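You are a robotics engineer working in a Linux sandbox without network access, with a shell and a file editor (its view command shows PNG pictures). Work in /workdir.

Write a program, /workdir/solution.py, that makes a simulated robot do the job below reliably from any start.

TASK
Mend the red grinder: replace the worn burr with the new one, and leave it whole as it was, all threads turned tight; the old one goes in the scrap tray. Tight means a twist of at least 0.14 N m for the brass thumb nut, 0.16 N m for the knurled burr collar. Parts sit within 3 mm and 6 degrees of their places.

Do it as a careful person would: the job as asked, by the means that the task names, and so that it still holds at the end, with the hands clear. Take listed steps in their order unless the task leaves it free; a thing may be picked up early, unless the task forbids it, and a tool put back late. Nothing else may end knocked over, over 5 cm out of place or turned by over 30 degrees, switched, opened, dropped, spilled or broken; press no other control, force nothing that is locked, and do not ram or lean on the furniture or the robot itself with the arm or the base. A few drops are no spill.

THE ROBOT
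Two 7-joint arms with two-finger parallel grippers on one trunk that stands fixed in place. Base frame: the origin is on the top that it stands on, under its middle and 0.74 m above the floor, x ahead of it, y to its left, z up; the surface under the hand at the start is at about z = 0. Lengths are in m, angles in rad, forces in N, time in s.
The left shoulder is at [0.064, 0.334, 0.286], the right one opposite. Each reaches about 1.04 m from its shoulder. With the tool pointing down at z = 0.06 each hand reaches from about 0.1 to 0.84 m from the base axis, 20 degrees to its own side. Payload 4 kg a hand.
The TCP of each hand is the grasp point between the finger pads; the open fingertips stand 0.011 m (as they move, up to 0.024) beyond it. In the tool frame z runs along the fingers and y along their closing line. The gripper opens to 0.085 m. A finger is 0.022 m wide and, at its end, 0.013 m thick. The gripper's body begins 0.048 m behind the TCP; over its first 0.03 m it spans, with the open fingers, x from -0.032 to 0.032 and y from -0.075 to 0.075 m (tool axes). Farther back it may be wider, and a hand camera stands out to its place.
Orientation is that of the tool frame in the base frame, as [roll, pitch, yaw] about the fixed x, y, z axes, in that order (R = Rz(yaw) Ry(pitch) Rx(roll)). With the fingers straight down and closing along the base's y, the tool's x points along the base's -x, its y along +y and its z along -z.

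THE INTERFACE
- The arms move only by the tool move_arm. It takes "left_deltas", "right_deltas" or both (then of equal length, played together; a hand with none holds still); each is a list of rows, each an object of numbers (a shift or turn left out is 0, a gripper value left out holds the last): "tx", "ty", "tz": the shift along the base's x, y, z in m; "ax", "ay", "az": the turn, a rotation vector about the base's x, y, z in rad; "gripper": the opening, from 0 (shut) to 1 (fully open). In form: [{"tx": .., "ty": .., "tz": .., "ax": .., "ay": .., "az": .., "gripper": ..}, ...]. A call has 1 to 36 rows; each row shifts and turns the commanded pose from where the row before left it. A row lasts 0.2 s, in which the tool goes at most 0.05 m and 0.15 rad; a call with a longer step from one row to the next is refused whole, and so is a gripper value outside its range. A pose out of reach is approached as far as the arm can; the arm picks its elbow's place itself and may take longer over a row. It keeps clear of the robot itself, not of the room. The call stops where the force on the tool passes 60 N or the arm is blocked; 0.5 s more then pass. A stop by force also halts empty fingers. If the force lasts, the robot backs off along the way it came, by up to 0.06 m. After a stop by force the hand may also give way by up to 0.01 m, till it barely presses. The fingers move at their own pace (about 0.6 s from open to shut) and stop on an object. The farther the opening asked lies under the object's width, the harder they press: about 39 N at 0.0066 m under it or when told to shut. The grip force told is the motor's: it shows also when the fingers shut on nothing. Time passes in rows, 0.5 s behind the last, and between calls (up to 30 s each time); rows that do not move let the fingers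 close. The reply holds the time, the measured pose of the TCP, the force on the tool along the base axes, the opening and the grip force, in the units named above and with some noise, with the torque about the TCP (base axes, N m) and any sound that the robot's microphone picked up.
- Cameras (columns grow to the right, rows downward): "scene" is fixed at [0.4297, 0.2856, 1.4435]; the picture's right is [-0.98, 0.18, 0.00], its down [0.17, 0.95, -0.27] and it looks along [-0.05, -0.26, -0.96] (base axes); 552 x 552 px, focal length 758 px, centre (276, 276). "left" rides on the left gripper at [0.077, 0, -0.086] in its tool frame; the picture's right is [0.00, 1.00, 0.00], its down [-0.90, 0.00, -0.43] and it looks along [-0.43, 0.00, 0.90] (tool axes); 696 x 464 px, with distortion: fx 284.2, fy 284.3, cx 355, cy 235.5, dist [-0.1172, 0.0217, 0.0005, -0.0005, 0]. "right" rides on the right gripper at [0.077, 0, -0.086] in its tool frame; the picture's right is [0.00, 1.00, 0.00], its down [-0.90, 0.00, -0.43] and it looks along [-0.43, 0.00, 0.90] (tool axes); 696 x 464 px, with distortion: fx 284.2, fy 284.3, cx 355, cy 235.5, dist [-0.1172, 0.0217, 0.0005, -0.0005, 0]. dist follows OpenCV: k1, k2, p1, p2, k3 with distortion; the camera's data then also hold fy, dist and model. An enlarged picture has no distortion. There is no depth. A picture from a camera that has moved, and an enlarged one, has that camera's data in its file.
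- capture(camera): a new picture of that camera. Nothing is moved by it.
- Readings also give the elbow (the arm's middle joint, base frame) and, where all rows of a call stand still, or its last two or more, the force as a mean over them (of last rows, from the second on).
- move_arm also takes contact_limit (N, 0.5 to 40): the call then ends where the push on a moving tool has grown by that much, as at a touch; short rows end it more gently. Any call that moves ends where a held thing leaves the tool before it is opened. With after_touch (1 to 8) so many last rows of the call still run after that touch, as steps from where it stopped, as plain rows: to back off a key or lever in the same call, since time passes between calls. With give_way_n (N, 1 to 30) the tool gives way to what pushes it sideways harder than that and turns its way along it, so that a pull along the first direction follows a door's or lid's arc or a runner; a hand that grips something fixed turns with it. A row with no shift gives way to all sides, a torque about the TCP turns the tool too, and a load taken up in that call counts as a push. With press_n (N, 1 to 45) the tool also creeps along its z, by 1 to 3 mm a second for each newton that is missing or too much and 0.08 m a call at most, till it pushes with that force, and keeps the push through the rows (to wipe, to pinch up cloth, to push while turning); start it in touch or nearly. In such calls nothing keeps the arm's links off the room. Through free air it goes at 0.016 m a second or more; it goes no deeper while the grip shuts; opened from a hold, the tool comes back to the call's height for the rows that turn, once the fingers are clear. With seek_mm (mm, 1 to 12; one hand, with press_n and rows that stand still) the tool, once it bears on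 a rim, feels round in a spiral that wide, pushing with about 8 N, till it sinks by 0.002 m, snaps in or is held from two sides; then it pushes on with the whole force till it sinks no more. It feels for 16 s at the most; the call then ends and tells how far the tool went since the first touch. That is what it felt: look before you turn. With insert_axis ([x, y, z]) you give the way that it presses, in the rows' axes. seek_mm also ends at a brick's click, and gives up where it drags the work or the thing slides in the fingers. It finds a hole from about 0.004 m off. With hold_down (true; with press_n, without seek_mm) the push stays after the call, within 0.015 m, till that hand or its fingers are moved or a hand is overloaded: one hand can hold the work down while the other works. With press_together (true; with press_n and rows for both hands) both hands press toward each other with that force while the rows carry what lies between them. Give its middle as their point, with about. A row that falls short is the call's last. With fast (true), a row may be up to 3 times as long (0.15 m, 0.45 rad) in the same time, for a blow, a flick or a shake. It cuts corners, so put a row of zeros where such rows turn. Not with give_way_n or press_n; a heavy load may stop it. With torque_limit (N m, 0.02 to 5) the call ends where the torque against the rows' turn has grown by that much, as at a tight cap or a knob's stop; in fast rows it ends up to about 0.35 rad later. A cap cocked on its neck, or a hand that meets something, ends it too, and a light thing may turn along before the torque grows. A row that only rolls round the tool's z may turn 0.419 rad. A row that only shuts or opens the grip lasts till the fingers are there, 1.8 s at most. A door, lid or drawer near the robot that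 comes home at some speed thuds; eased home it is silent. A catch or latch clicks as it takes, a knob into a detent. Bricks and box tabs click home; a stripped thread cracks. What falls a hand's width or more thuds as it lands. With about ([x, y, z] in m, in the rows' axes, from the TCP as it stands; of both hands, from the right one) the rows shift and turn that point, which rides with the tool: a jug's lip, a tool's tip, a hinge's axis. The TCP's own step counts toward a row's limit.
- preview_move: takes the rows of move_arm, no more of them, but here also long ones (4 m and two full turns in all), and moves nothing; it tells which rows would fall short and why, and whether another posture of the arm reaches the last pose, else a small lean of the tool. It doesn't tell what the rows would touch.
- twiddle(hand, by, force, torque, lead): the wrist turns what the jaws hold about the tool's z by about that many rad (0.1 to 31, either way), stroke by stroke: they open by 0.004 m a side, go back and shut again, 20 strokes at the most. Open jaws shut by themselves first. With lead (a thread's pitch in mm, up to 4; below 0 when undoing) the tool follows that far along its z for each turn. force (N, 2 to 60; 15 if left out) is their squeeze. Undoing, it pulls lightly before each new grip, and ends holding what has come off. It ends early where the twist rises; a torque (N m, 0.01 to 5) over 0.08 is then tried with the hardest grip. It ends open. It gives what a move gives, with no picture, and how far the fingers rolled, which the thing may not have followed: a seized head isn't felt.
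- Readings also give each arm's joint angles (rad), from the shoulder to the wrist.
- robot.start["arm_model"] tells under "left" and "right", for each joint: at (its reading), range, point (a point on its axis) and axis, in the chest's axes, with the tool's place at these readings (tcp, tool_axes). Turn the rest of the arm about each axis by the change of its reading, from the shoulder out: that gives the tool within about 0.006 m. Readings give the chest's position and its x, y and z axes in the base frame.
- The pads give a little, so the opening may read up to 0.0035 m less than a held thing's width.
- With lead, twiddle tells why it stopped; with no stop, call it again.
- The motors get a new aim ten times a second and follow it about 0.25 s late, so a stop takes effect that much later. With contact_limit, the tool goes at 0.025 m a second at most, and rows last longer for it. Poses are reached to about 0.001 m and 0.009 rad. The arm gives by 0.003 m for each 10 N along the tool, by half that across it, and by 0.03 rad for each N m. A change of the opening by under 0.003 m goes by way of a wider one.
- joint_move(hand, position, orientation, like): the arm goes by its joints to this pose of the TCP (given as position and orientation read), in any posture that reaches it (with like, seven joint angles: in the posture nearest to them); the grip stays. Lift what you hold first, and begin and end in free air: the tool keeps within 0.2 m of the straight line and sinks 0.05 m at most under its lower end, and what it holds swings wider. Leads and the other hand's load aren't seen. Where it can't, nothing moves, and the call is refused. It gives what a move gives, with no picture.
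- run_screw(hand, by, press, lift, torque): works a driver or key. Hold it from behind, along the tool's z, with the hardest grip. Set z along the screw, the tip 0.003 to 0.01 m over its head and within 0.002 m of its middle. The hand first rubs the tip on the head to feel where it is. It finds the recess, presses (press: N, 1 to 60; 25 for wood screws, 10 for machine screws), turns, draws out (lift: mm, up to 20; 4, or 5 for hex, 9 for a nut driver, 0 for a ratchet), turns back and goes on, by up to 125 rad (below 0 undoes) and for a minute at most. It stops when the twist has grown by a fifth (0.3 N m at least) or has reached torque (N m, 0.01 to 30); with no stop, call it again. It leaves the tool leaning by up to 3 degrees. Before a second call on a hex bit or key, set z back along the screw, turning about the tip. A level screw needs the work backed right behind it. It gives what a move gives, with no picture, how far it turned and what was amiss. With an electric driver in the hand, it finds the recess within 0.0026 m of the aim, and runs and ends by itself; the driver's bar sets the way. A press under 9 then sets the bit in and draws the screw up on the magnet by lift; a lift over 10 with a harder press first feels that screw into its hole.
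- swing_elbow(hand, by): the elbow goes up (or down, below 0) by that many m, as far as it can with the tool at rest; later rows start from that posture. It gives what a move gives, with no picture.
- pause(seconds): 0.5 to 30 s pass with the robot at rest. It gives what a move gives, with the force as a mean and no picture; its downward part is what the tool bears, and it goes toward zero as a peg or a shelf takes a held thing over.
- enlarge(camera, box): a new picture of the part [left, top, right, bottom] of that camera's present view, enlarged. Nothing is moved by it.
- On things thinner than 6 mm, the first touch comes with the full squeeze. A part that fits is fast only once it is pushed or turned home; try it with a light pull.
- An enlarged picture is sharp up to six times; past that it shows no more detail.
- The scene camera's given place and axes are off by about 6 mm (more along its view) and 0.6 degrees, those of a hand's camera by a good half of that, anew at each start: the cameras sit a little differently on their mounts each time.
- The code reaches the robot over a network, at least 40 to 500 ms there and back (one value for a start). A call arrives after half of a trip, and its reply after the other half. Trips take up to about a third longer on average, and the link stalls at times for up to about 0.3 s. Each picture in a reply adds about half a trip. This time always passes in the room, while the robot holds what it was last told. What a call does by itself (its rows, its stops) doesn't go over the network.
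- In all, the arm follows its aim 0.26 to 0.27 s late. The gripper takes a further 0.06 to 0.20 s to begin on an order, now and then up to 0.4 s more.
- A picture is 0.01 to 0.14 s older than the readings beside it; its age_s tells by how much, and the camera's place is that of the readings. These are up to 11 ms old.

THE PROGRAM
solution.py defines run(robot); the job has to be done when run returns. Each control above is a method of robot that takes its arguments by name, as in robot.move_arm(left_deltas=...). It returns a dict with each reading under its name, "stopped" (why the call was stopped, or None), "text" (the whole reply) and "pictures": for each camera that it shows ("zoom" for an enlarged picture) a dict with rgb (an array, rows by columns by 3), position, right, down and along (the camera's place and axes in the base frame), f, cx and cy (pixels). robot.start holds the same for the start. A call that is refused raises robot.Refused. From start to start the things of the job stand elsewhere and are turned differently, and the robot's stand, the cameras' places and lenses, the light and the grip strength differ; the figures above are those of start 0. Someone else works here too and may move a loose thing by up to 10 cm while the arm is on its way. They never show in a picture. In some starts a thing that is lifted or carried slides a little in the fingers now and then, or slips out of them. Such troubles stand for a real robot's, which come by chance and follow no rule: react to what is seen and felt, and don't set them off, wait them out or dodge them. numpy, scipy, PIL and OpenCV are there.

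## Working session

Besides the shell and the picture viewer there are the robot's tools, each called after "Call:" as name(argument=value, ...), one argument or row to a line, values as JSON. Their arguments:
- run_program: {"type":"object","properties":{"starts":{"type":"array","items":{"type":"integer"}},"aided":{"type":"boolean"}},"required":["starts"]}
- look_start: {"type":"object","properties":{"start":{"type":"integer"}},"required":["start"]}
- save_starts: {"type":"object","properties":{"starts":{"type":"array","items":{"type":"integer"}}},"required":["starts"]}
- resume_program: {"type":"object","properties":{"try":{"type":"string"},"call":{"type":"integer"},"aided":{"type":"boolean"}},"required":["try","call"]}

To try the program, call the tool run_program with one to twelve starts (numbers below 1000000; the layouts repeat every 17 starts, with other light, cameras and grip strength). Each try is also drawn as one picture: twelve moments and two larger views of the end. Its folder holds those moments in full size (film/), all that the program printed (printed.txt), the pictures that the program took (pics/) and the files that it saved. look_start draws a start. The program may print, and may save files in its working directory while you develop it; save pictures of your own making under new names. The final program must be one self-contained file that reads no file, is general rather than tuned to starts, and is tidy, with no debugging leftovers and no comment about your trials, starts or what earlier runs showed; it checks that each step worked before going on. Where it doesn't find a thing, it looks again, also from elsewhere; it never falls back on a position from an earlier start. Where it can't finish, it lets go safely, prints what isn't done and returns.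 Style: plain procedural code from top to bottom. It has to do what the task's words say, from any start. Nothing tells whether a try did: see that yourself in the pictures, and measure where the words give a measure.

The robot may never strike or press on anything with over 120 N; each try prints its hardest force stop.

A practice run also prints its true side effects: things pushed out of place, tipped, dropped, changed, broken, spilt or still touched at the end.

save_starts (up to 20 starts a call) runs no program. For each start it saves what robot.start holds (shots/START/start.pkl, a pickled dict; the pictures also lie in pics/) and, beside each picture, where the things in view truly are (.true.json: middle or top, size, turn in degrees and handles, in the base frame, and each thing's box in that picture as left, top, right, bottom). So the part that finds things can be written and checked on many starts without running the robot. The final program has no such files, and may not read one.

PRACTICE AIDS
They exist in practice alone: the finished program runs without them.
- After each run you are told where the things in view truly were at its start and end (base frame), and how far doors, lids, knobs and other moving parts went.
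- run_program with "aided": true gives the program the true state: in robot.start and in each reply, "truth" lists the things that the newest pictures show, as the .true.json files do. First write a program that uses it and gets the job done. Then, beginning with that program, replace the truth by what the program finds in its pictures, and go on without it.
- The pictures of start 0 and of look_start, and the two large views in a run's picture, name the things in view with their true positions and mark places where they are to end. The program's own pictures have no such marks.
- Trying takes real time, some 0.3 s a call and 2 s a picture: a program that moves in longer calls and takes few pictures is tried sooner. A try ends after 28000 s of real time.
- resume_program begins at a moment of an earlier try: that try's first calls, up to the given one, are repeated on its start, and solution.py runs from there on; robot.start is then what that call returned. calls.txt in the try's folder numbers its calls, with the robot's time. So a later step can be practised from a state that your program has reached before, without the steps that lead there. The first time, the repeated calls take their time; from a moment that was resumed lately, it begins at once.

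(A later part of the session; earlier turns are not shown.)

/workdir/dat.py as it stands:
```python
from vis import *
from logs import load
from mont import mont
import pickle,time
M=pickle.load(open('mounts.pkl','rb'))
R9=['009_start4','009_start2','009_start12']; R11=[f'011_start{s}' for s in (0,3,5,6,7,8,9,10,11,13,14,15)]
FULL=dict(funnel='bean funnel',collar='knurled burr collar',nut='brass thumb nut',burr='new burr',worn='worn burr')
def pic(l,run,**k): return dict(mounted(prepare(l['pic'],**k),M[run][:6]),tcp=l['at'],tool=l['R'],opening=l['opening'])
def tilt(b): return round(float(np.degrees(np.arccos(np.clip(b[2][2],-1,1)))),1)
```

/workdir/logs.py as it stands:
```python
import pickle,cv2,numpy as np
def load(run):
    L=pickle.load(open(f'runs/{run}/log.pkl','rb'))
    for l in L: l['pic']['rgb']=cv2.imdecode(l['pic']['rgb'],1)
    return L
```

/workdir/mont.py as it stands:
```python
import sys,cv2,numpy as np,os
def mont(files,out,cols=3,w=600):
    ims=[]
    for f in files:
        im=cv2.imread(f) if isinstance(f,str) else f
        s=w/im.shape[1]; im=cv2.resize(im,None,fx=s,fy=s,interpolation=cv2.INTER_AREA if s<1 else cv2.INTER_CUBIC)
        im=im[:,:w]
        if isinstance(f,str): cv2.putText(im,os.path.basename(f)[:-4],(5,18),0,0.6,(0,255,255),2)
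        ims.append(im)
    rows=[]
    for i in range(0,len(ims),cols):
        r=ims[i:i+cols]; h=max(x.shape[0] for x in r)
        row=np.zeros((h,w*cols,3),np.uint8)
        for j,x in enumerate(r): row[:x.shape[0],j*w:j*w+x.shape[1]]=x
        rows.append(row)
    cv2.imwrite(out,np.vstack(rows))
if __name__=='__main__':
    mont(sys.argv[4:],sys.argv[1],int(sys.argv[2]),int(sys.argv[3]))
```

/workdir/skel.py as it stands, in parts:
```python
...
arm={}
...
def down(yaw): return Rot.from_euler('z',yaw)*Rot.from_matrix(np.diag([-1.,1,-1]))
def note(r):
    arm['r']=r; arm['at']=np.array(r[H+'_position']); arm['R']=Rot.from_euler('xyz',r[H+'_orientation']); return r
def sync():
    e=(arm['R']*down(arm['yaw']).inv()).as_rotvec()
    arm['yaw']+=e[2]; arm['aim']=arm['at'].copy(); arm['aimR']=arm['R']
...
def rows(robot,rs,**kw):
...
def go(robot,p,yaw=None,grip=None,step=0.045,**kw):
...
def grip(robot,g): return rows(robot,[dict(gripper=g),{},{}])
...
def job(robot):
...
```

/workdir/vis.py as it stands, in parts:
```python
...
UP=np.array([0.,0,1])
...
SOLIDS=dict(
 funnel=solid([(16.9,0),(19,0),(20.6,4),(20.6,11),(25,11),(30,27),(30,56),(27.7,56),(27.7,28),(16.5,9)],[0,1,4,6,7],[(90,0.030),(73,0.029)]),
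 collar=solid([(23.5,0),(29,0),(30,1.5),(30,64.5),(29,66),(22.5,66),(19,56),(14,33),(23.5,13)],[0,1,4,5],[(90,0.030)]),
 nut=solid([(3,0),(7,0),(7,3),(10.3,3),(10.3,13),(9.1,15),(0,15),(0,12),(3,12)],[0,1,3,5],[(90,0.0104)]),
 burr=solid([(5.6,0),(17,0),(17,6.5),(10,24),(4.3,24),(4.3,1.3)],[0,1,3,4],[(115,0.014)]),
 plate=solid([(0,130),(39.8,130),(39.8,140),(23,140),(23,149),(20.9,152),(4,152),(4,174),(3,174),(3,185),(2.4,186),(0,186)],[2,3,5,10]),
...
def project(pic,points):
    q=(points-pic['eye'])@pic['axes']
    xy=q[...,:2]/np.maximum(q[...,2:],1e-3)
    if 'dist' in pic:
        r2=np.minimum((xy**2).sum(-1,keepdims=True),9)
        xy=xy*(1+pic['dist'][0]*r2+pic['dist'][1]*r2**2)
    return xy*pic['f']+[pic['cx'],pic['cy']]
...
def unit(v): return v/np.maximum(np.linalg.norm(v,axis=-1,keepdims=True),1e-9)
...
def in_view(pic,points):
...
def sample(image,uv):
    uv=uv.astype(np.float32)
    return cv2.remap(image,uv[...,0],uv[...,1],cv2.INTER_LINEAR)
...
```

```bash
cd /workdir && cat > t8.py <<'E'
from dat import *
for run in R9+R11:
    L=load(run)
    A=np.vstack([np.hstack([l['R'],np.eye(3)]) for l in L]); b=np.concatenate([l['pic']['position']-l['at'] for l in L])
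    reg=np.zeros((1,6)); reg[0,2]=1
    x=np.linalg.lstsq(np.vstack([A,reg]),np.r_[b,-0.086],rcond=None)[0]
    Bs=Rotation.from_matrix([l['R'].T@np.column_stack([l['pic']['right'],l['pic']['down'],l['pic']['along']]) for l in L]); m=Bs.mean()
    e=(Bs*m.inv()).as_rotvec(); 
    A2=np.vstack([np.hstack([np.eye(3),l['R'].T]) for l in L]); y=np.linalg.lstsq(A2,e.ravel(),rcond=1e-1)[0]
    print(run,np.round(x*1000,2),'res',np.round((A@x-b).reshape(-1,3).std(0)*1000,2),'vis-truth',np.round(1000*(M[run][8:10]-L[3]['truth']['brass thumb nut']['centre'][:2]),2),'rot',np.round(e.std(0)*1000,1),np.round(y[3:]*1000,1),np.round((A2@y-e.ravel()).std()*1000,1))
for i in range(17):
    s=pickle.load(open(f'shots/{i}/start.pkl','rb')); p=s['pictures']['right']; R=Rotation.from_euler('xyz',s['right_orientation']).as_matrix()
    print(i,np.round((p['position']-s['right_position'])@R,4),np.round(p['along']@R,3),s['chest position'],s['arm_model']['right']['point'][:2] if 'point' in s['arm_model']['right'] else '')
print(s.keys()); print(s['arm_model']['right'])
E
python3 t8.py
```

```text
009_start4 [ 7.678e+01  5.000e-02 -8.599e+01  9.800e-01  2.500e-01  1.100e-01] res [0.22 0.22 0.35] vis-truth [1.12 0.16] rot [1.3 1.6 1.1] [1.2 0.4 0. ] 1.1
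009_start2 [ 7.678e+01  5.000e-02 -8.598e+01 -9.800e-01 -3.000e-02  1.300e-01] res [0.33 0.27 0.39] vis-truth [-1.6  0.2] rot [1.1 1.5 0.7] [-0.1  0.6 -0. ] 1.1
009_start12 [ 7.685e+01  4.000e-02 -8.598e+01 -7.500e-01  2.300e-01  7.000e-02] res [0.26 0.27 0.32] vis-truth [-0.47 -0.79] rot [1.9 1.6 1.2] [-1.9  0.8 -0. ] 1.2
011_start0 [ 7.68e+01  2.00e-02 -8.60e+01 -1.50e-01 -7.10e-01  5.00e-02] res [0.13 0.13 0.22] vis-truth [ 0.18 -0.31] rot [1.2 0.9 0.6] [-0.7  0.9 -0. ] 0.7
011_start3 [ 7.682e+01 -1.000e-02 -8.599e+01  8.300e-01 -4.300e-01  3.000e-02] res [0.18 0.18 0.33] vis-truth [ 0.34 -0.62] rot [1.2 1.5 0.6] [ 0.6  0.7 -0. ] 1.1
011_start5 [ 76.81   0.09 -86.    -0.26  -0.77   0.12] res [0.13 0.16 0.2 ] vis-truth [-0.61 -0.62] rot [0.9 1.1 0.6] [-0.8 -0.2 -0. ] 0.8
011_start6 [ 7.681e+01 -8.000e-02 -8.600e+01  4.300e-01  7.100e-01  2.200e-01] res [0.11 0.18 0.22] vis-truth [0.27 0.92] rot [0.7 1.  0.6] [0.1 0.7 0. ] 0.7
011_start7 [ 7.674e+01  4.000e-02 -8.600e+01 -2.800e-01 -7.200e-01  1.600e-01] res [0.15 0.17 0.22] vis-truth [ 0.06 -0.57] rot [0.8 0.9 0.6] [0.5 0.1 0. ] 0.7
011_start8 [ 7.69e+01 -4.00e-02 -8.60e+01 -6.70e-01  2.10e-01  1.30e-01] res [0.13 0.13 0.18] vis-truth [-0.78 -0.02] rot [1.  0.9 0.6] [ 0.4  0.9 -0. ] 0.7
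011_start9 [ 7.674e+01  2.000e-02 -8.600e+01 -7.000e-01 -5.400e-01  1.400e-01] res [0.14 0.14 0.21] vis-truth [-0.9  -0.58] rot [0.7 1.3 0.6] [ 0.2 -0.3  0. ] 0.9
011_start10 [ 7.652e+01 -2.000e-02 -8.600e+01 -4.300e-01 -6.800e-01 -6.700e-01] res [0.16 0.26 0.24] vis-truth [-0.17 -0.99] rot [0.9 1.1 0.6] [-0.3 -0.6 -0. ] 0.8
011_start11 [ 7.68e+01  2.00e-02 -8.60e+01  5.70e-01  4.40e-01  1.20e-01] res [0.19 0.16 0.38] vis-truth [-0.2  0.6] rot [1.9 1.9 0.4] [-0.2  2.5  0. ] 1.0
011_start13 [ 7.694e+01  8.000e-02 -8.600e+01 -2.600e-01  6.300e-01  1.800e-01] res [0.16 0.16 0.18] vis-truth [-0.53  0.23] rot [0.9 0.7 0.7] [0.1 0.9 0. ] 0.6
011_start14 [ 7.666e+01 -3.000e-02 -8.599e+01 -3.200e-01 -6.300e-01  2.900e-01] res [0.26 0.27 0.22] vis-truth [-0.23 -0.97] rot [1.4 1.1 0.6] [-0.5  0.9 -0. ] 0.9
011_start15 [ 76.75   0.11 -86.     0.13   0.93   0.12] res [0.17 0.16 0.14] vis-truth [0.4 1.4] rot [0.5 0.5 0.8] [-0.   0.2 -0. ] 0.6
0 [ 0.0771 -0.0007 -0.0864] [-0.43  -0.001  0.903] [0.0, -0.0, 0.2858] [[0.06, -0.33, -0.1283], [0.0626, -0.3347, 0.0]]
1 [ 0.0761 -0.0007 -0.0859] [-0.431  0.001  0.903] [0.0001, -0.0001, 0.2858] [[0.06, -0.33, -0.1283], [0.0653, -0.3309, 0.0]]
2 [ 0.078   0.0002 -0.0863] [-0.43   0.001  0.903] [-0.0001, -0.0001, 0.2858] [[0.06, -0.33, -0.1283], [0.0552, -0.3325, 0.0]]
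3 [ 0.0762 -0.0006 -0.0858] [-0.43   0.001  0.903] [0.0002, 0.0002, 0.2858] [[0.06, -0.33, -0.1283], [0.0548, -0.3315, 0.0]]
4 [ 0.0758  0.0001 -0.086 ] [-0.43   0.002  0.903] [-0.0, -0.0002, 0.2859] [[0.06, -0.33, -0.1283], [0.0654, -0.3304, 0.0]]
5 [ 0.077  -0.0008 -0.0861] [-0.431  0.     0.903] [0.0001, -0.0001, 0.2859] [[0.06, -0.33, -0.1283], [0.0607, -0.3353, 0.0]]
6 [ 0.0764  0.0007 -0.0864] [-0.43   0.001  0.903] [-0.0, 0.0001, 0.2858] [[0.06, -0.33, -0.1283], [0.0654, -0.3303, 0.0]]
7 [ 0.0768 -0.0008 -0.0862] [-0.43   0.001  0.903] [0.0, -0.0001, 0.2859] [[0.06, -0.33, -0.1283], [0.0653, -0.3307, 0.0]]
8 [ 0.0778  0.0005 -0.086 ] [-0.43   0.     0.903] [-0.0001, -0.0, 0.2859] [[0.06, -0.33, -0.1283], [0.0653, -0.3309, 0.0]]
9 [ 0.0776 -0.0007 -0.0864] [-0.431  0.001  0.902] [0.0001, 0.0, 0.2859] [[0.06, -0.33, -0.1283], [0.058, -0.335, 0.0]]
10 [ 0.0771 -0.0007 -0.0856] [-0.431  0.001  0.903] [0.0002, 0.0001, 0.2857] [[0.06, -0.33, -0.1283], [0.0626, -0.3347, 0.0]]
11 [ 0.0765  0.0004 -0.0862] [-0.429  0.     0.904] [-0.0001, 0.0001, 0.2857] [[0.06, -0.33, -0.1283], [0.0633, -0.3343, 0.0]]
12 [ 0.0774  0.     -0.0858] [-0.43  -0.002  0.903] [-0.0001, -0.0, 0.2859] [[0.06, -0.33, -0.1283], [0.0654, -0.3305, 0.0]]
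13 [ 0.0772  0.0006 -0.0864] [-0.43  -0.     0.903] [-0.0, -0.0001, 0.2856] [[0.06, -0.33, -0.1283], [0.0638, -0.3338, 0.0]]
14 [ 0.0772 -0.0009 -0.0861] [-0.429 -0.     0.903] [0.0001, 0.0, 0.2858] [[0.06, -0.33, -0.1283], [0.0627, -0.3347, 0.0]]
15 [ 0.0768  0.0008 -0.0861] [-0.43  -0.     0.903] [-0.0, 0.0001, 0.2857] [[0.06, -0.33, -0.1283], [0.0599, -0.3354, 0.0]]
16 [ 0.0763  0.0012 -0.0863] [-0.43  -0.003  0.903] [-0.0, -0.0, 0.2859] [[0.06, -0.33, -0.1283], [0.0654, -0.3304, 0.0]]
dict_keys(['stopped', 'text', 'time_s', 'left_position', 'left_orientation', 'left_force', 'left_ft_torque', 'left_opening', 'left_grasp_force', 'left_joint angles', 'left_elbow', 'right_position', 'right_orientation', 'right_force', 'right_ft_torque', 'right_opening', 'right_grasp_force', 'right_joint angles', 'right_elbow', 'chest position', 'chest axes', 'pictures', 'arm_model'])
{'at': [1.48946, -0.2536, 0.79622, 1.57568, 0.18309, 1.74236, 2.46371], 'range': [[-3.05433, 3.05433], [-2.19911, 2.19911], [-3.05433, 3.05433], [0.03491, 2.53073], [-3.05433, 3.05433], [-2.04204, 2.04204], [-3.05433, 3.05433]], 'point': [[0.06, -0.33, -0.1283], [0.0654, -0.3304, 0.0], [0.0674, -0.3836, 0.2037], [0.059, -0.4314, 0.4085], [0.2149, -0.2979, 0.4452], [0.2961, -0.2323, 0.4633], [0.296, -0.2321, 0.2958]], 'axis': [[0.0, 0.0, 1.0], [-0.9967, 0.0813, 0.0], [0.0204, 0.25, -0.968], [-0.6409, 0.7464, 0.1793], [-0.7675, -0.6179, -0.1707], [-0.6271, 0.7789, -0.0001], [-0.0001, 0.0001, 1.0]], 'slides': [False, False, False, False, False, False, False], 'tcp': [0.296, -0.2321, 0.1538], 'tool_axes': [[-1.0, 0.0, -0.0001], [0.0, 1.0, -0.0001], [0.0001, -0.0001, -1.0]]}
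```

```bash
cd /workdir && ls runs/009_start4/pics | head -12; ls runs/009_start4/pics | wc -l; head -c 1200 runs/009_start4/calls.txt; ls runs/010_start5/pics | head -30; cat > t9.py <<'E'
from dat import *
XS,YS=np.arange(-0.1,0.85,0.0025),np.arange(-0.75,0.5,0.0025)
CELLS=np.dstack([*np.meshgrid(XS,YS,indexing='ij'),np.zeros((len(XS),len(YS)))])
ims=[]
for run in R11[:8]:
    L=load(run)
    for l in L[:2]:
        q=pic(l,run,blur=0.8); uv=project(q,CELLS); seen=in_view(q,CELLS)
        im=cv2.GaussianBlur(sample(q['rgb'],uv).astype(np.float32),(0,0),1.5)+3
        lg=np.log(im); green=lg[...,1]-(lg[...,0]+lg[...,2])/2
        g=np.median(green[seen&(np.linalg.norm(CELLS[...,:2]-[0.3,-0.1],axis=2)<0.2)])
        v=np.clip(128+(green-g)*1500,0,255).astype(np.uint8); v=cv2.cvtColor(v,cv2.COLOR_GRAY2BGR)
        e=sample(cv2.dilate(np.linalg.norm(q['ways'],axis=2),np.ones((2,2))),uv)>0.3
        v[e]=(0,0,255); v[~seen]=(80,0,0)
        ims.append(v[::-1,::-1].copy())
mont(ims,'v/a.png',4,480)
E
python3 t9.py
```

```text
000_left.json
000_left.png
000_right.json
000_right.png
000_scene.json
000_scene.png
004_right.json
004_right.png
006_right.json
006_right.png
010_right.json
010_right.png
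112
1 3.3 s move_arm
2 6.4 s move_arm
3 6.7 s capture
4 9.2 s move_arm
5 9.5 s capture
6 12.2 s move_arm
7 13.2 s move_arm
8 13.5 s capture
9 14.0 s enlarge
10 17.2 s move_arm
11 18.2 s move_arm
12 18.5 s capture
13 18.9 s enlarge
14 22.3 s move_arm
15 23.3 s move_arm
16 23.6 s capture
17 24.1 s enlarge
18 25.7 s move_arm
19 26.7 s move_arm
20 27.0 s capture
21 27.5 s enlarge
22 29.4 s move_arm
23 30.7 s move_arm
24 32.5 s move_arm
25 32.8 s enlarge
26 35.0 s move_arm
27 36.0 s move_arm
28 37.8 s move_arm
29 38.1 s capture
30 40.3 s move_arm
31 42.8 s move_arm
32 44.6 s move_arm
33 45.9 s move_arm
34 46.2 s capture
35 46.7 s enlarge
36 48.7 s move_arm
37 50.4 s move_arm
38 51.7 s move_arm
39 52.0 s enlarge
40 53.9 s move_arm
41 55.2 s move_arm
42 56.4 s move_arm
43 61.6 s move_arm
44 70.7 s move_arm
45 79.8 s move_arm
46 81.7 s move_arm
47 82.7 s move_arm
48 91.8 s move_arm
49 93.6 s move_arm
50 95.3 s move_arm
51 95.6 s enlarge
52 96.9 s move_arm
53 98.6 s move_arm
54 98.9 s capture
55 101.0 s move_arm
56 103.4 s move_arm
57 105.0 s move_arm
58 106.2 s move_arm
59 106.5 s capture
60 107.0 s enlarge
61 108.8 s move_arm
62 115.0 s move_arm
63 116.2 s move_arm
64 116.5 s enlarge
65 118.5000_left.json
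000_left.png
000_right.json
000_right.png
000_scene.json
000_scene.png
001_zoom.json
001_zoom.png
002_zoom.json
002_zoom.png
003_zoom.json
003_zoom.png
008_zoom.json
008_zoom.png
010_zoom.json
010_zoom.png
013_zoom.json
013_zoom.png
```

View /workdir/v/a.png

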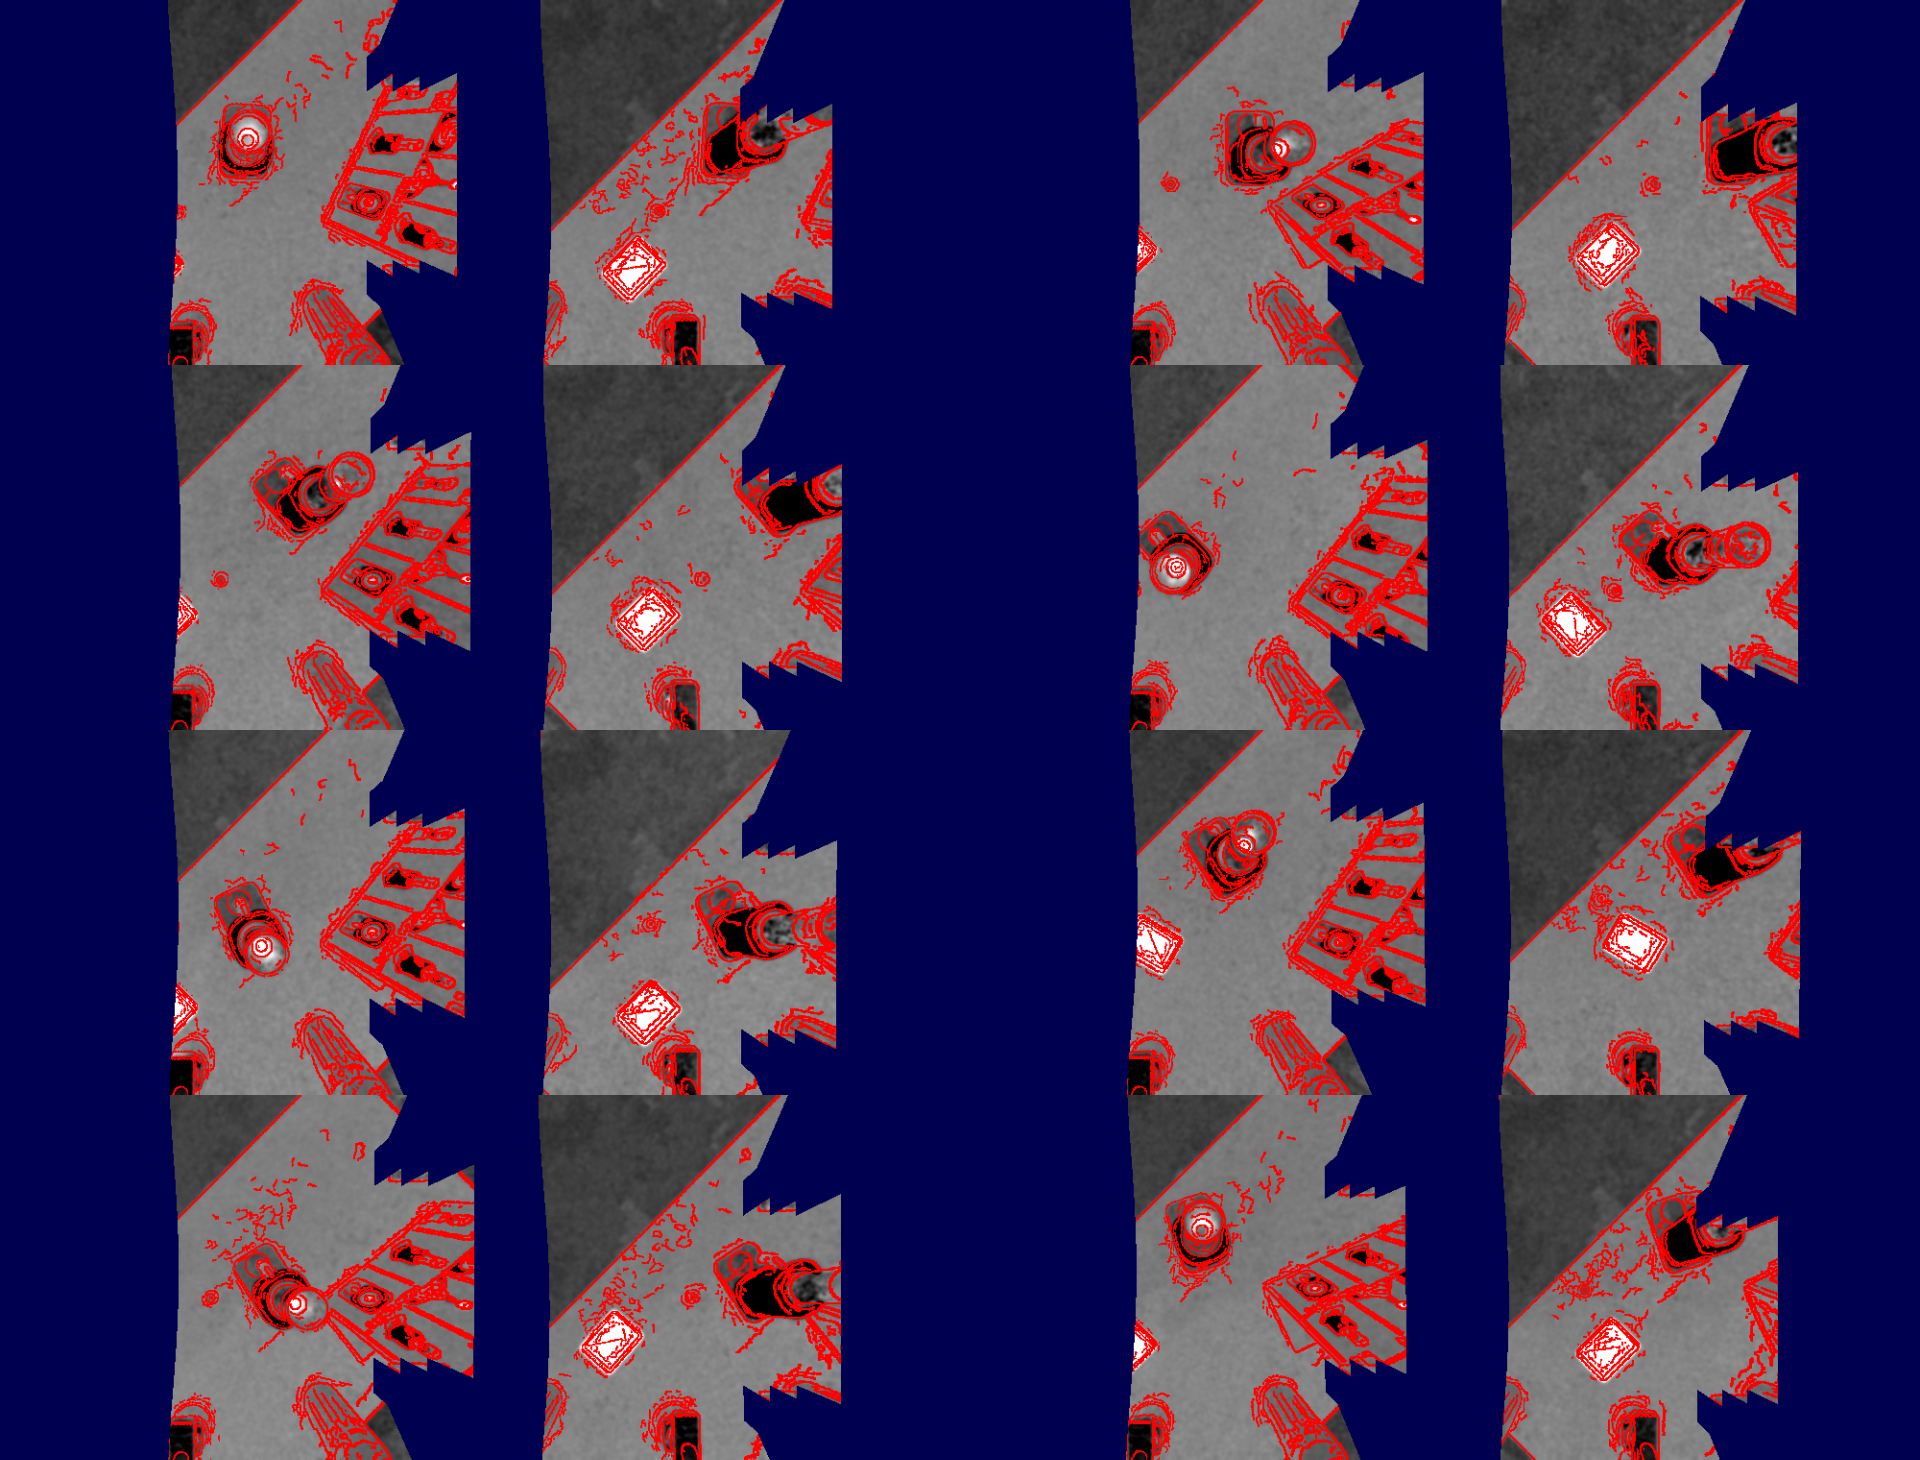

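```bash
cd /workdir && cat > sur.py <<'E'
from vis import *
CELL=0.0025
CELLS=np.dstack(np.meshgrid(np.arange(-0.15,0.9,CELL),np.arange(-0.8,0.55,CELL),[0.],indexing='ij'))
def tints(rgb):
    r,g,b=np.moveaxis(np.log(rgb+3.0),-1,0)
    return np.stack([(r+g+b)/3,r-g,g-b],-1).astype(np.float32)
def overhead(pic,height):
    points=CELLS+height*UP
    seen=in_view(pic,points); uv=project(pic,points)
    tint=sample(tints(cv2.GaussianBlur(pic['rgb'].astype(np.float32),(0,0),1.0)),uv)
    near=seen&(np.linalg.norm(CELLS-[0.25,-0.1,0],axis=2)<0.3)
    tint-=np.median(tint[near if near.sum()>2000 else seen],0)
    return tint,seen
def disc(radius):
    n=2*int(radius/CELL)+1
    return cv2.getStructuringElement(cv2.MORPH_ELLIPSE,(n,n))
def texture(tint):
    gx,gy=[cv2.Sobel(tint[...,0],-1,*d,scale=0.125) for d in ((1,0),(0,1))]
    strength=np.clip((np.hypot(gx,gy)-0.012)/0.03,0,1)
    return strength,strength[...,None]*unit(np.dstack([gx*gx-gy*gy,2*gx*gy]))
def bare_table(pic):
    tint,seen=overhead(pic,0)
    bare=seen&(np.abs(cv2.blur(tint[...,2]-tint[...,1],(3,3)))<0.04)&(texture(tint)[0]<0.5)&(tint[...,0]>-0.7)
    return cv2.morphologyEx(bare.astype(np.uint8),cv2.MORPH_OPEN,disc(0.012))>0
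def patches(mask,least):
    count,labels,stats,_=cv2.connectedComponentsWithStats(mask.astype(np.uint8))
    return [CELLS[labels==i] for i in 1+np.argsort(-stats[1:,4]) if stats[i,4]*CELL**2>least]
def likely_places(pic,name):
    radius=SOLIDS[name]['radius']*1.25+0.004
    tint,seen=overhead(pic,SOLIDS[name]['height']/2)
    strength,ways=texture(tint)
    inner=disc(radius).astype(np.float32); outer=disc(radius+0.02).astype(np.float32)
    total=lambda image,kernel:cv2.filter2D(image.astype(np.float32),-1,kernel)
    round_edges=(total(strength*seen,inner)-np.linalg.norm(total(ways*seen[...,None],inner),axis=2))/inner.sum()
    bare=seen&(np.abs(tint[...,2]-tint[...,1])<0.05)&(strength<0.5)
    alone=(total(bare,outer)-total(bare,inner))/(outer.sum()-inner.sum())
    merit=cv2.GaussianBlur(np.sqrt(np.maximum(round_edges,0))*alone**2*seen,(0,0),0.15*radius/CELL)
    peaks=(merit==cv2.dilate(merit,disc(radius)))&(merit>0.03)
    return CELLS[peaks][np.argsort(-merit[peaks])],np.sort(merit[peaks])[::-1]
def see_tray(pic):
    tint,seen=overhead(pic,0.026)
    for cells in patches(seen&(tint[...,2]>0.7)&(tint[...,1]<0.6),0.007):
        centre,size,angle=cv2.minAreaRect(cells[:,:2].astype(np.float32))
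        return centre,size,angle
def red(pic):
    tint,seen=overhead(pic,0.11)
    return [(c.mean(0),len(c)*CELL**2) for c in patches(cv2.morphologyEx((seen&(tint[...,1]>0.45)&(tint[...,2]<0.4)).astype(np.uint8),cv2.MORPH_CLOSE,disc(0.04)),0.001)]
E
cat > t10.py <<'E'
from dat import *
from sur import *
ims=[]
for run in R11+R9:
    L=load(run); s=run[4:]+': '; tab=0
    for i,l in enumerate(L):
        if 'dist' not in l['pic']: continue
        q=pic(l,run); T=l['truth']
        names={'survey':['burr'],'high':[k for k in('burr','nut','collar','funnel') if np.linalg.norm(np.array(T[FULL[k]]['centre'][:2])-l['at'][:2])<0.02],'fell':['funnel' if i<15 else 'burr']}.get(l['tag'],[])
        for name in names:
            c=np.array(T[FULL[name]]['centre'])
            if not in_view(q,c[None])[0]: s+=f"{name[0]}:- "; continue
            P,m=likely_places(q,name); d=np.linalg.norm(P[:,:2]-c[:2],axis=1); k=d.argmin()
            s+=f"{name[0]}:{k}/{len(P)}({d[k]*1000:.0f},{m[k]:.2f}) "
        if l['tag']=='survey':
            t=see_tray(q); g=np.array(T['bean funnel']['centre'][:2])
            if t: s+=f"tray{np.round(1000*(np.array(t[0])-T['scrap']['top'][:2])).astype(int)}{np.round(np.array(t[1])*1000).astype(int)} "
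            s+='red'+str([(int(1000*np.linalg.norm(c[:2]-g)),int(a*1e4)) for c,a in red(q)[:2]]).replace(' ','')+' '
            tab=tab+bare_table(q)
        if l['tag']=='cal': tab=tab+bare_table(q)
    print(s); ims.append(cv2.cvtColor(np.clip(tab*35+(tab>0)*80,0,255).astype(np.uint8)[::-1,::-1],cv2.COLOR_GRAY2BGR))
mont(ims,'v/a.png',5,380)
E
time python3 t10.py
```

```text
start0: b:- red[(23,25),(279,23)] b:0/36(8,0.75) tray[-1  2][ 97 126] red[(46,68)] f:1/17(42,0.34) b:0/27(8,0.72) b:0/36(7,0.70) 
start3: b:0/45(4,0.80) red[(17,31),(161,20)] b:0/32(9,0.77) tray[0 2][ 97 127] red[(55,95)] f:2/17(25,0.32) b:0/29(3,0.80) b:4/19(155,0.12) Traceback (most recent call last):
  File "/workdir/t10.py", line 9, in <module>
    names={'survey':['burr'],'high':[k for k in('burr','nut','collar','funnel') if np.linalg.norm(np.array(T[FULL[k]]['centre'][:2])-l['at'][:2])<0.02],'fell':['funnel' if i<15 else 'burr']}.get(l['tag'],[])
                                                                                                           ~^^^^^^^^^
KeyError: 'brass thumb nut'

real	0m10.145s
user	0m9.774s
sys	0m0.678s
```

View /workdir/v/a.png

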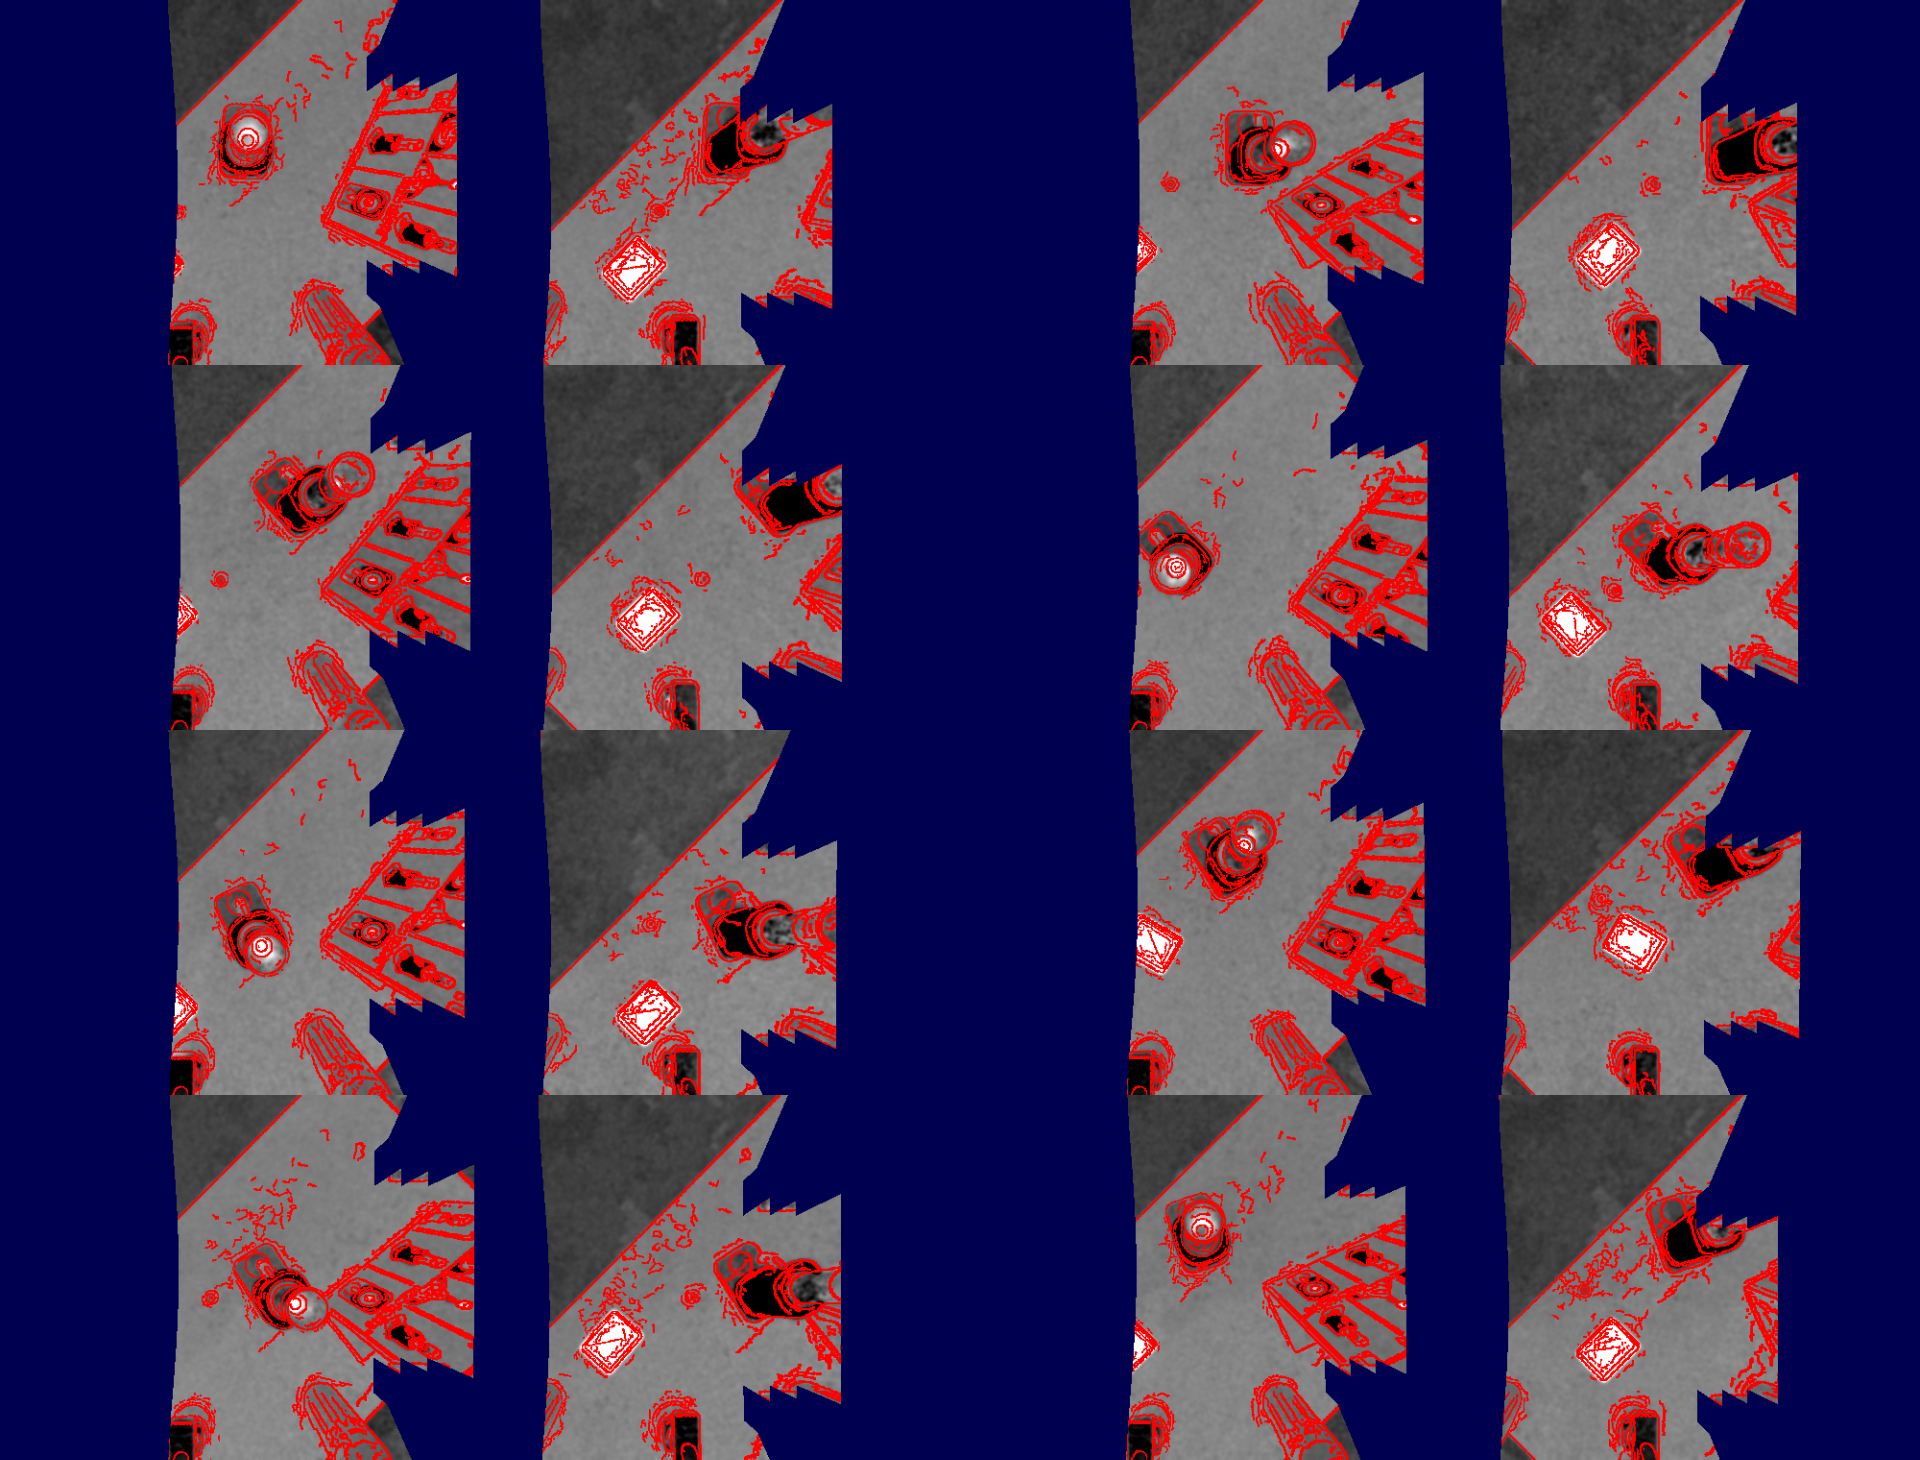

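```bash
cd /workdir && sed -i "s/if np.linalg.norm(np.array(T\[FULL/if FULL[k] in T and np.linalg.norm(np.array(T[FULL/; s/mont(ims,'v\/a.png',5,380)/mont(ims,'v\/a.png',5,300)/" t10.py && time python3 t10.py
```

```text
start0: b:- red[(23,25),(279,23)] b:0/36(8,0.75) tray[-1  2][ 97 126] red[(46,68)] f:1/17(42,0.34) b:0/27(8,0.72) b:0/36(7,0.70) 
start3: b:0/45(4,0.80) red[(17,31),(161,20)] b:0/32(9,0.77) tray[0 2][ 97 127] red[(55,95)] f:2/17(25,0.32) b:0/29(3,0.80) b:4/19(155,0.12) 
start5: b:0/51(3,0.77) red[(28,47),(210,25)] b:0/32(9,0.74) tray[1 2][ 95 126] red[(63,94)] f:9/10(134,0.04) b:0/23(8,0.77) b:0/33(6,0.57) 
start6: b:- red[(7,81),(340,27)] b:0/37(7,0.79) tray[-1  1][127  97] red[(38,63)] f:2/14(11,0.32) b:0/25(7,0.76) b:0/37(8,0.73) 
start7: b:- red[(23,25),(239,23)] b:0/34(9,0.80) tray[1 2][101 127] red[(45,73)] f:1/17(24,0.35) b:0/19(9,0.75) b:0/32(7,0.78) 
start8: b:- tray[-1  0][125 100] red[(19,31),(279,25)] b:0/32(8,0.80) tray[-2  3][128  97] red[(60,78)] f:0/19(9,0.54) b:0/25(6,0.75) b:0/32(10,0.71) 
start9: b:0/50(2,0.78) red[(19,31),(177,19)] b:0/34(8,0.76) tray[-2  0][ 96 127] red[(44,94)] f:0/24(35,0.48) b:0/25(8,0.73) b:0/30(5,0.77) 
start10: b:- red[(22,25),(260,10)] b:0/36(8,0.72) tray[-1  2][ 97 126] red[(45,66)] f:0/14(35,0.46) b:0/21(8,0.74) b:0/36(7,0.77) 
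start11: b:- red[(20,32),(258,24)] b:0/28(2,0.72) red[(43,87)] f:0/15(13,0.41) b:0/15(4,0.77) b:0/21(4,0.79) 
start13: b:- red[(22,24),(281,20)] b:0/40(4,0.79) tray[-1  2][ 97 126] red[(37,63)] f:0/14(11,0.42) b:0/25(6,0.80) b:0/22(6,0.76) 
start14: b:0/48(5,0.77) red[(21,31),(332,15)] b:0/28(9,0.48) tray[-2 -1][127  97] red[(28,51)] f:1/16(7,0.50) b:0/27(5,0.78) b:0/24(6,0.68) 
start15: b:0/52(3,0.77) red[(26,37),(181,20)] b:0/37(8,0.77) tray[-2  3][ 96 127] red[(57,87)] f:0/18(15,0.42) b:0/30(8,0.80) b:0/45(8,0.72) 
start4: b:0/54(5,0.77) tray[ 2 -3][ 96 124] red[(20,29),(295,22)] b:0/34(8,0.79) tray[0 3][ 96 127] red[(57,73)] b:0/37(6,0.79) n:0/76(1,0.64) c:2/21(5,0.43) f:0/18(5,0.46) 
start2: b:- red[(14,63),(245,26)] b:0/39(4,0.77) tray[1 2][101 127] red[(45,78)] b:1/26(11,0.67) n:0/54(8,0.62) c:0/14(3,0.60) f:0/16(21,0.58) 
start12: b:- red[(21,35),(264,10)] b:0/40(5,0.76) tray[-1  0][128  97] red[(40,80)] b:0/19(7,0.73) 
real	1m4.489s
user	1m0.794s
sys	0m4.543s
```

View /workdir/v/a.png

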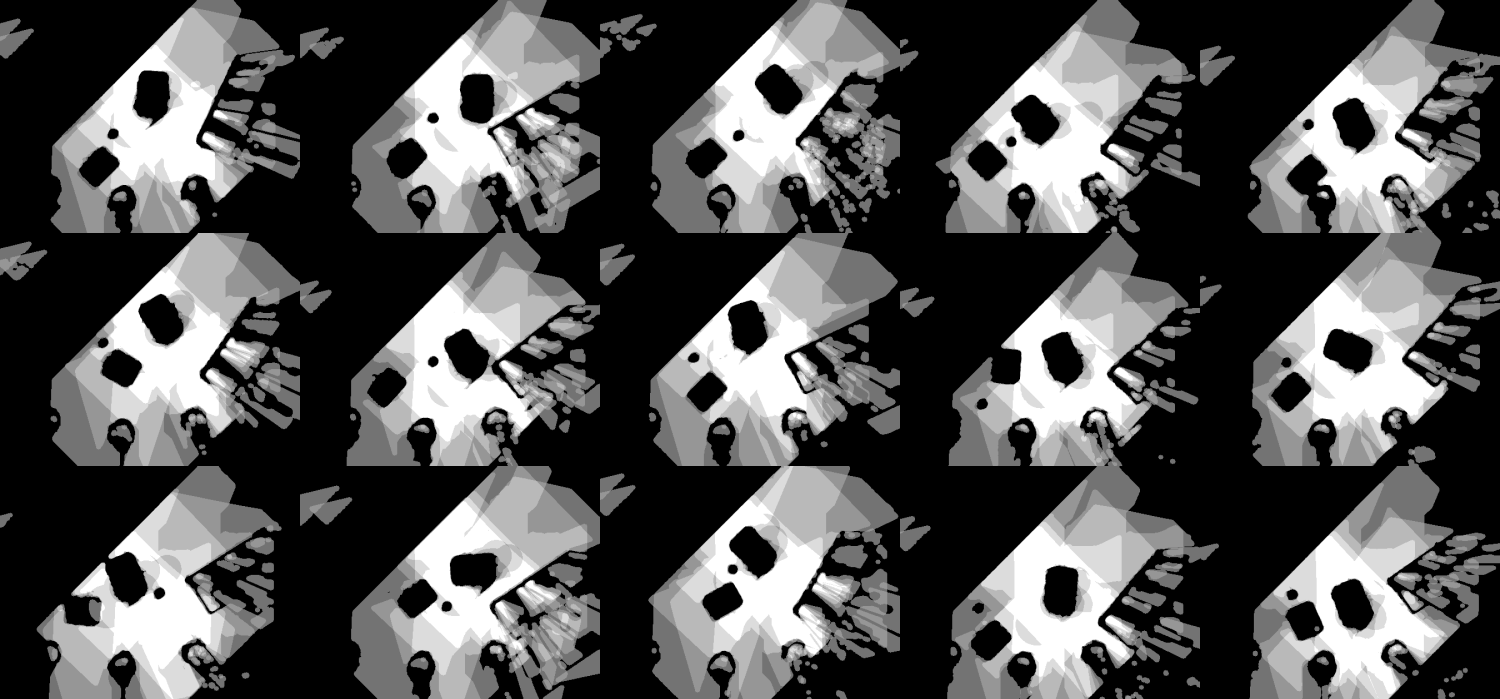

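```bash
cd /workdir && python3 - <<'E'
s=open('skel.py').read().split('def job(robot)')[0]
s+='''
def run(robot):
    note(robot.start); arm['yaw']=0; sync()
    d=np.array([0.27,0.45,0.45])-robot.start['left_position']; n=int(np.linalg.norm(d)/0.045)+1
    note(robot.move_arm(left_deltas=[dict(tx=d[0]/n,ty=d[1]/n,tz=d[2]/n)]*n))
    note(robot.joint_move(hand='right',position=[0.38,-0.2,0.45],orientation=[float(x) for x in down(-np.pi/2).as_euler('xyz')],like=[0.4,0.2,0,1.4,0,1.6,1.1])); arm['yaw']=-np.pi/2; sync()
    r=robot.capture(camera='right'); print(list(r))
    go(robot,[0.27,-0.18,0.4]); go(robot,[0.27,-0.18,0.15])
    for rs in ([dict(tz=-0.12)],[dict(ax=0.8),dict(tz=-0.12)],[dict(ax=-0.7),dict(tz=-0.12)],[dict(tx=0.9)],[dict(az=3.0)],[dict(tx=-0.25,ty=0.15)]):
        r=robot.preview_move(right_deltas=rs); print({k:v for k,v in r.items() if k!='pictures'})
    for w in (0.021,0.034,0.046,0.06,0.085):
        go(robot,[0.27,-0.18,0.032],grip=w/0.085); grip(robot,w/0.085)
        go(robot,[0.27,-0.18,0.005],step=0.0007,contact_limit=2); r=rows(robot,[{}]*4); print(w,r['right_opening'],r['right_position'],r['right_mean force'])
    go(robot,[0.27,-0.18,0.15])
'''
open('solution.py','w').write(s)
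import pickle
print([ (round(s['left_position'][2],2),round(s['right_position'][2],2)) for s in (pickle.load(open(f'shots/{i}/start.pkl','rb')) for i in range(17))])
E
```

```text
[(0.45, 0.39), (0.42, 0.43), (0.41, 0.4), (0.36, 0.47), (0.36, 0.4), (0.36, 0.39), (0.4, 0.48), (0.39, 0.44), (0.36, 0.44), (0.36, 0.47), (0.44, 0.39), (0.36, 0.43), (0.41, 0.47), (0.42, 0.43), (0.36, 0.45), (0.36, 0.41), (0.44, 0.44)]
```

Call:
run_program(
  starts=[0],
  aided=true,
)

```text
start 0: the program ran to its end; ended at 54 s after 32 calls; force stops 0; side effects: none; picture: runs/012_start0/film.png
truly, at the start (base frame, m): red grinder middle [0.478, -0.14, 0.093], turned 86.0 degrees; new burr middle [0.299, 0.038, 0.012], turned -159.0 degrees; bean funnel middle [0.446, -0.138, 0.223], turned 86.0 degrees; brass thumb nut middle [0.446, -0.138, 0.183], turned 86.0 degrees; knurled burr collar middle [0.446, -0.138, 0.173], turned 86.0 degrees; scrap top [0.156, 0.099, 0.004], turned 135.0 degrees
truly, at the end (base frame, m): red grinder middle [0.478, -0.14, 0.093], turned 86.0 degrees; new burr middle [0.299, 0.038, 0.012], turned -159.0 degrees; bean funnel middle [0.446, -0.138, 0.223], turned 86.0 degrees; brass thumb nut middle [0.446, -0.138, 0.183], turned 86.0 degrees; knurled burr collar middle [0.446, -0.138, 0.173], turned 86.0 degrees; scrap top [0.156, 0.099, 0.004], turned 135.0 degrees; scrap tray middle [0.156, 0.099, 0.014], turned 135.0 degrees; leaflet middle [0.418, -0.519, 0.133], turned 154.0 degrees
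38, 0.164], 'size': [0.034, 0.034, 0.024], 'yaw': 86.0, 'tilt': 0, 'foot_top_z': [0.152, 0.176]}, {'name': 'scrap', 'top': [0.156, 0.099, 0.004], 'size': [0.124, 0.094], 'yaw': 135.0}, {'name': 'scrap tray', 'centre': [0.156, 0.099, 0.014], 'size': [0.13, 0.1, 0.028], 'yaw': 135.0, 'tilt': 0, 'foot_top_z': [0.0, 0.028]}, {'name': 'leaflet', 'centre': [0.418, -0.519, 0.133], 'size': [0.42, 0.193, 0.265], 'yaw': 154.0, 'tilt': 0, 'foot_top_z': [0.0, 0.265]}]}
{'stopped': None, 'text': "right hand would fall short: row 1 (row 1: the arm would meet the robot's body; short by 0.017 m and 0.0 rad; no clear posture reaches the last pose from here; it does with the tool turned by [0.367, 0.367, 0.0] rad about the base axes)", 'right hand would fall short': "row 1 (row 1: the arm would meet the robot's body; short by 0.017 m and 0.0 rad; no clear posture reaches the last pose from here; it does with the tool turned by [0.367, 0.367, 0.0] rad about the base axes)", 'truth': [{'name': 'red grinder', 'centre': [0.478, -0.14, 0.093], 'size': [0.12, 0.187, 0.186], 'yaw': 86.0, 'tilt': 0, 'foot_top_z': [0.0, 0.186]}, {'name': 'new burr', 'centre': [0.299, 0.038, 0.012], 'size': [0.034, 0.034, 0.024], 'yaw': -159.0, 'tilt': 0, 'foot_top_z': [0.0, 0.024]}, {'name': 'bean funnel', 'centre': [0.446, -0.138, 0.223], 'size': [0.06, 0.06, 0.056], 'yaw': 86.0, 'tilt': 0, 'foot_top_z': [0.195, 0.251]}, {'name': 'brass thumb nut', 'centre': [0.446, -0.138, 0.183], 'size': [0.021, 0.021, 0.015], 'yaw': 86.0, 'tilt': 0, 'foot_top_z': [0.176, 0.191]}, {'name': 'knurled burr collar', 'centre': [0.446, -0.138, 0.173], 'size': [0.06, 0.06, 0.066], 'yaw': 86.0, 'tilt': 0, 'foot_top_z': [0.14, 0.206]}, {'name': 'worn burr', 'centre': [0.446, -0.138, 0.164], 'size': [0.034, 0.034, 0.024], 'yaw': 86.0, 'tilt':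 0, 'foot_top_z': [0.152, 0.176]}, {'name': 'scrap', 'top': [0.156, 0.099, 0.004], 'size': [0.124, 0.094], 'yaw': 135.0}, {'name': 'scrap tray', 'centre': [0.156, 0.099, 0.014], 'size': [0.13, 0.1, 0.028], 'yaw': 135.0, 'tilt': 0, 'foot_top_z': [0.0, 0.028]}, {'name': 'leaflet', 'centre': [0.418, -0.519, 0.133], 'size': [0.42, 0.193, 0.265], 'yaw': 154.0, 'tilt': 0, 'foot_top_z': [0.0, 0.265]}]}
0.021 0.0204 [0.2691, -0.1803, 0.0243] [-0.16, -0.14, 0.12]
0.034 0.0338 [0.2704, -0.1799, 0.0232] [-0.04, -0.09, 0.07]
0.046 0.0468 [0.2702, -0.1799, 0.0217] [0.03, 0.05, 0.13]
0.06 0.0608 [0.2698, -0.1797, 0.0187] [-0.04, 0.02, 0.29]
0.085 0.0853 [0.2702, -0.1802, 0.0107] [-0.13, -0.19, 0.3]
```

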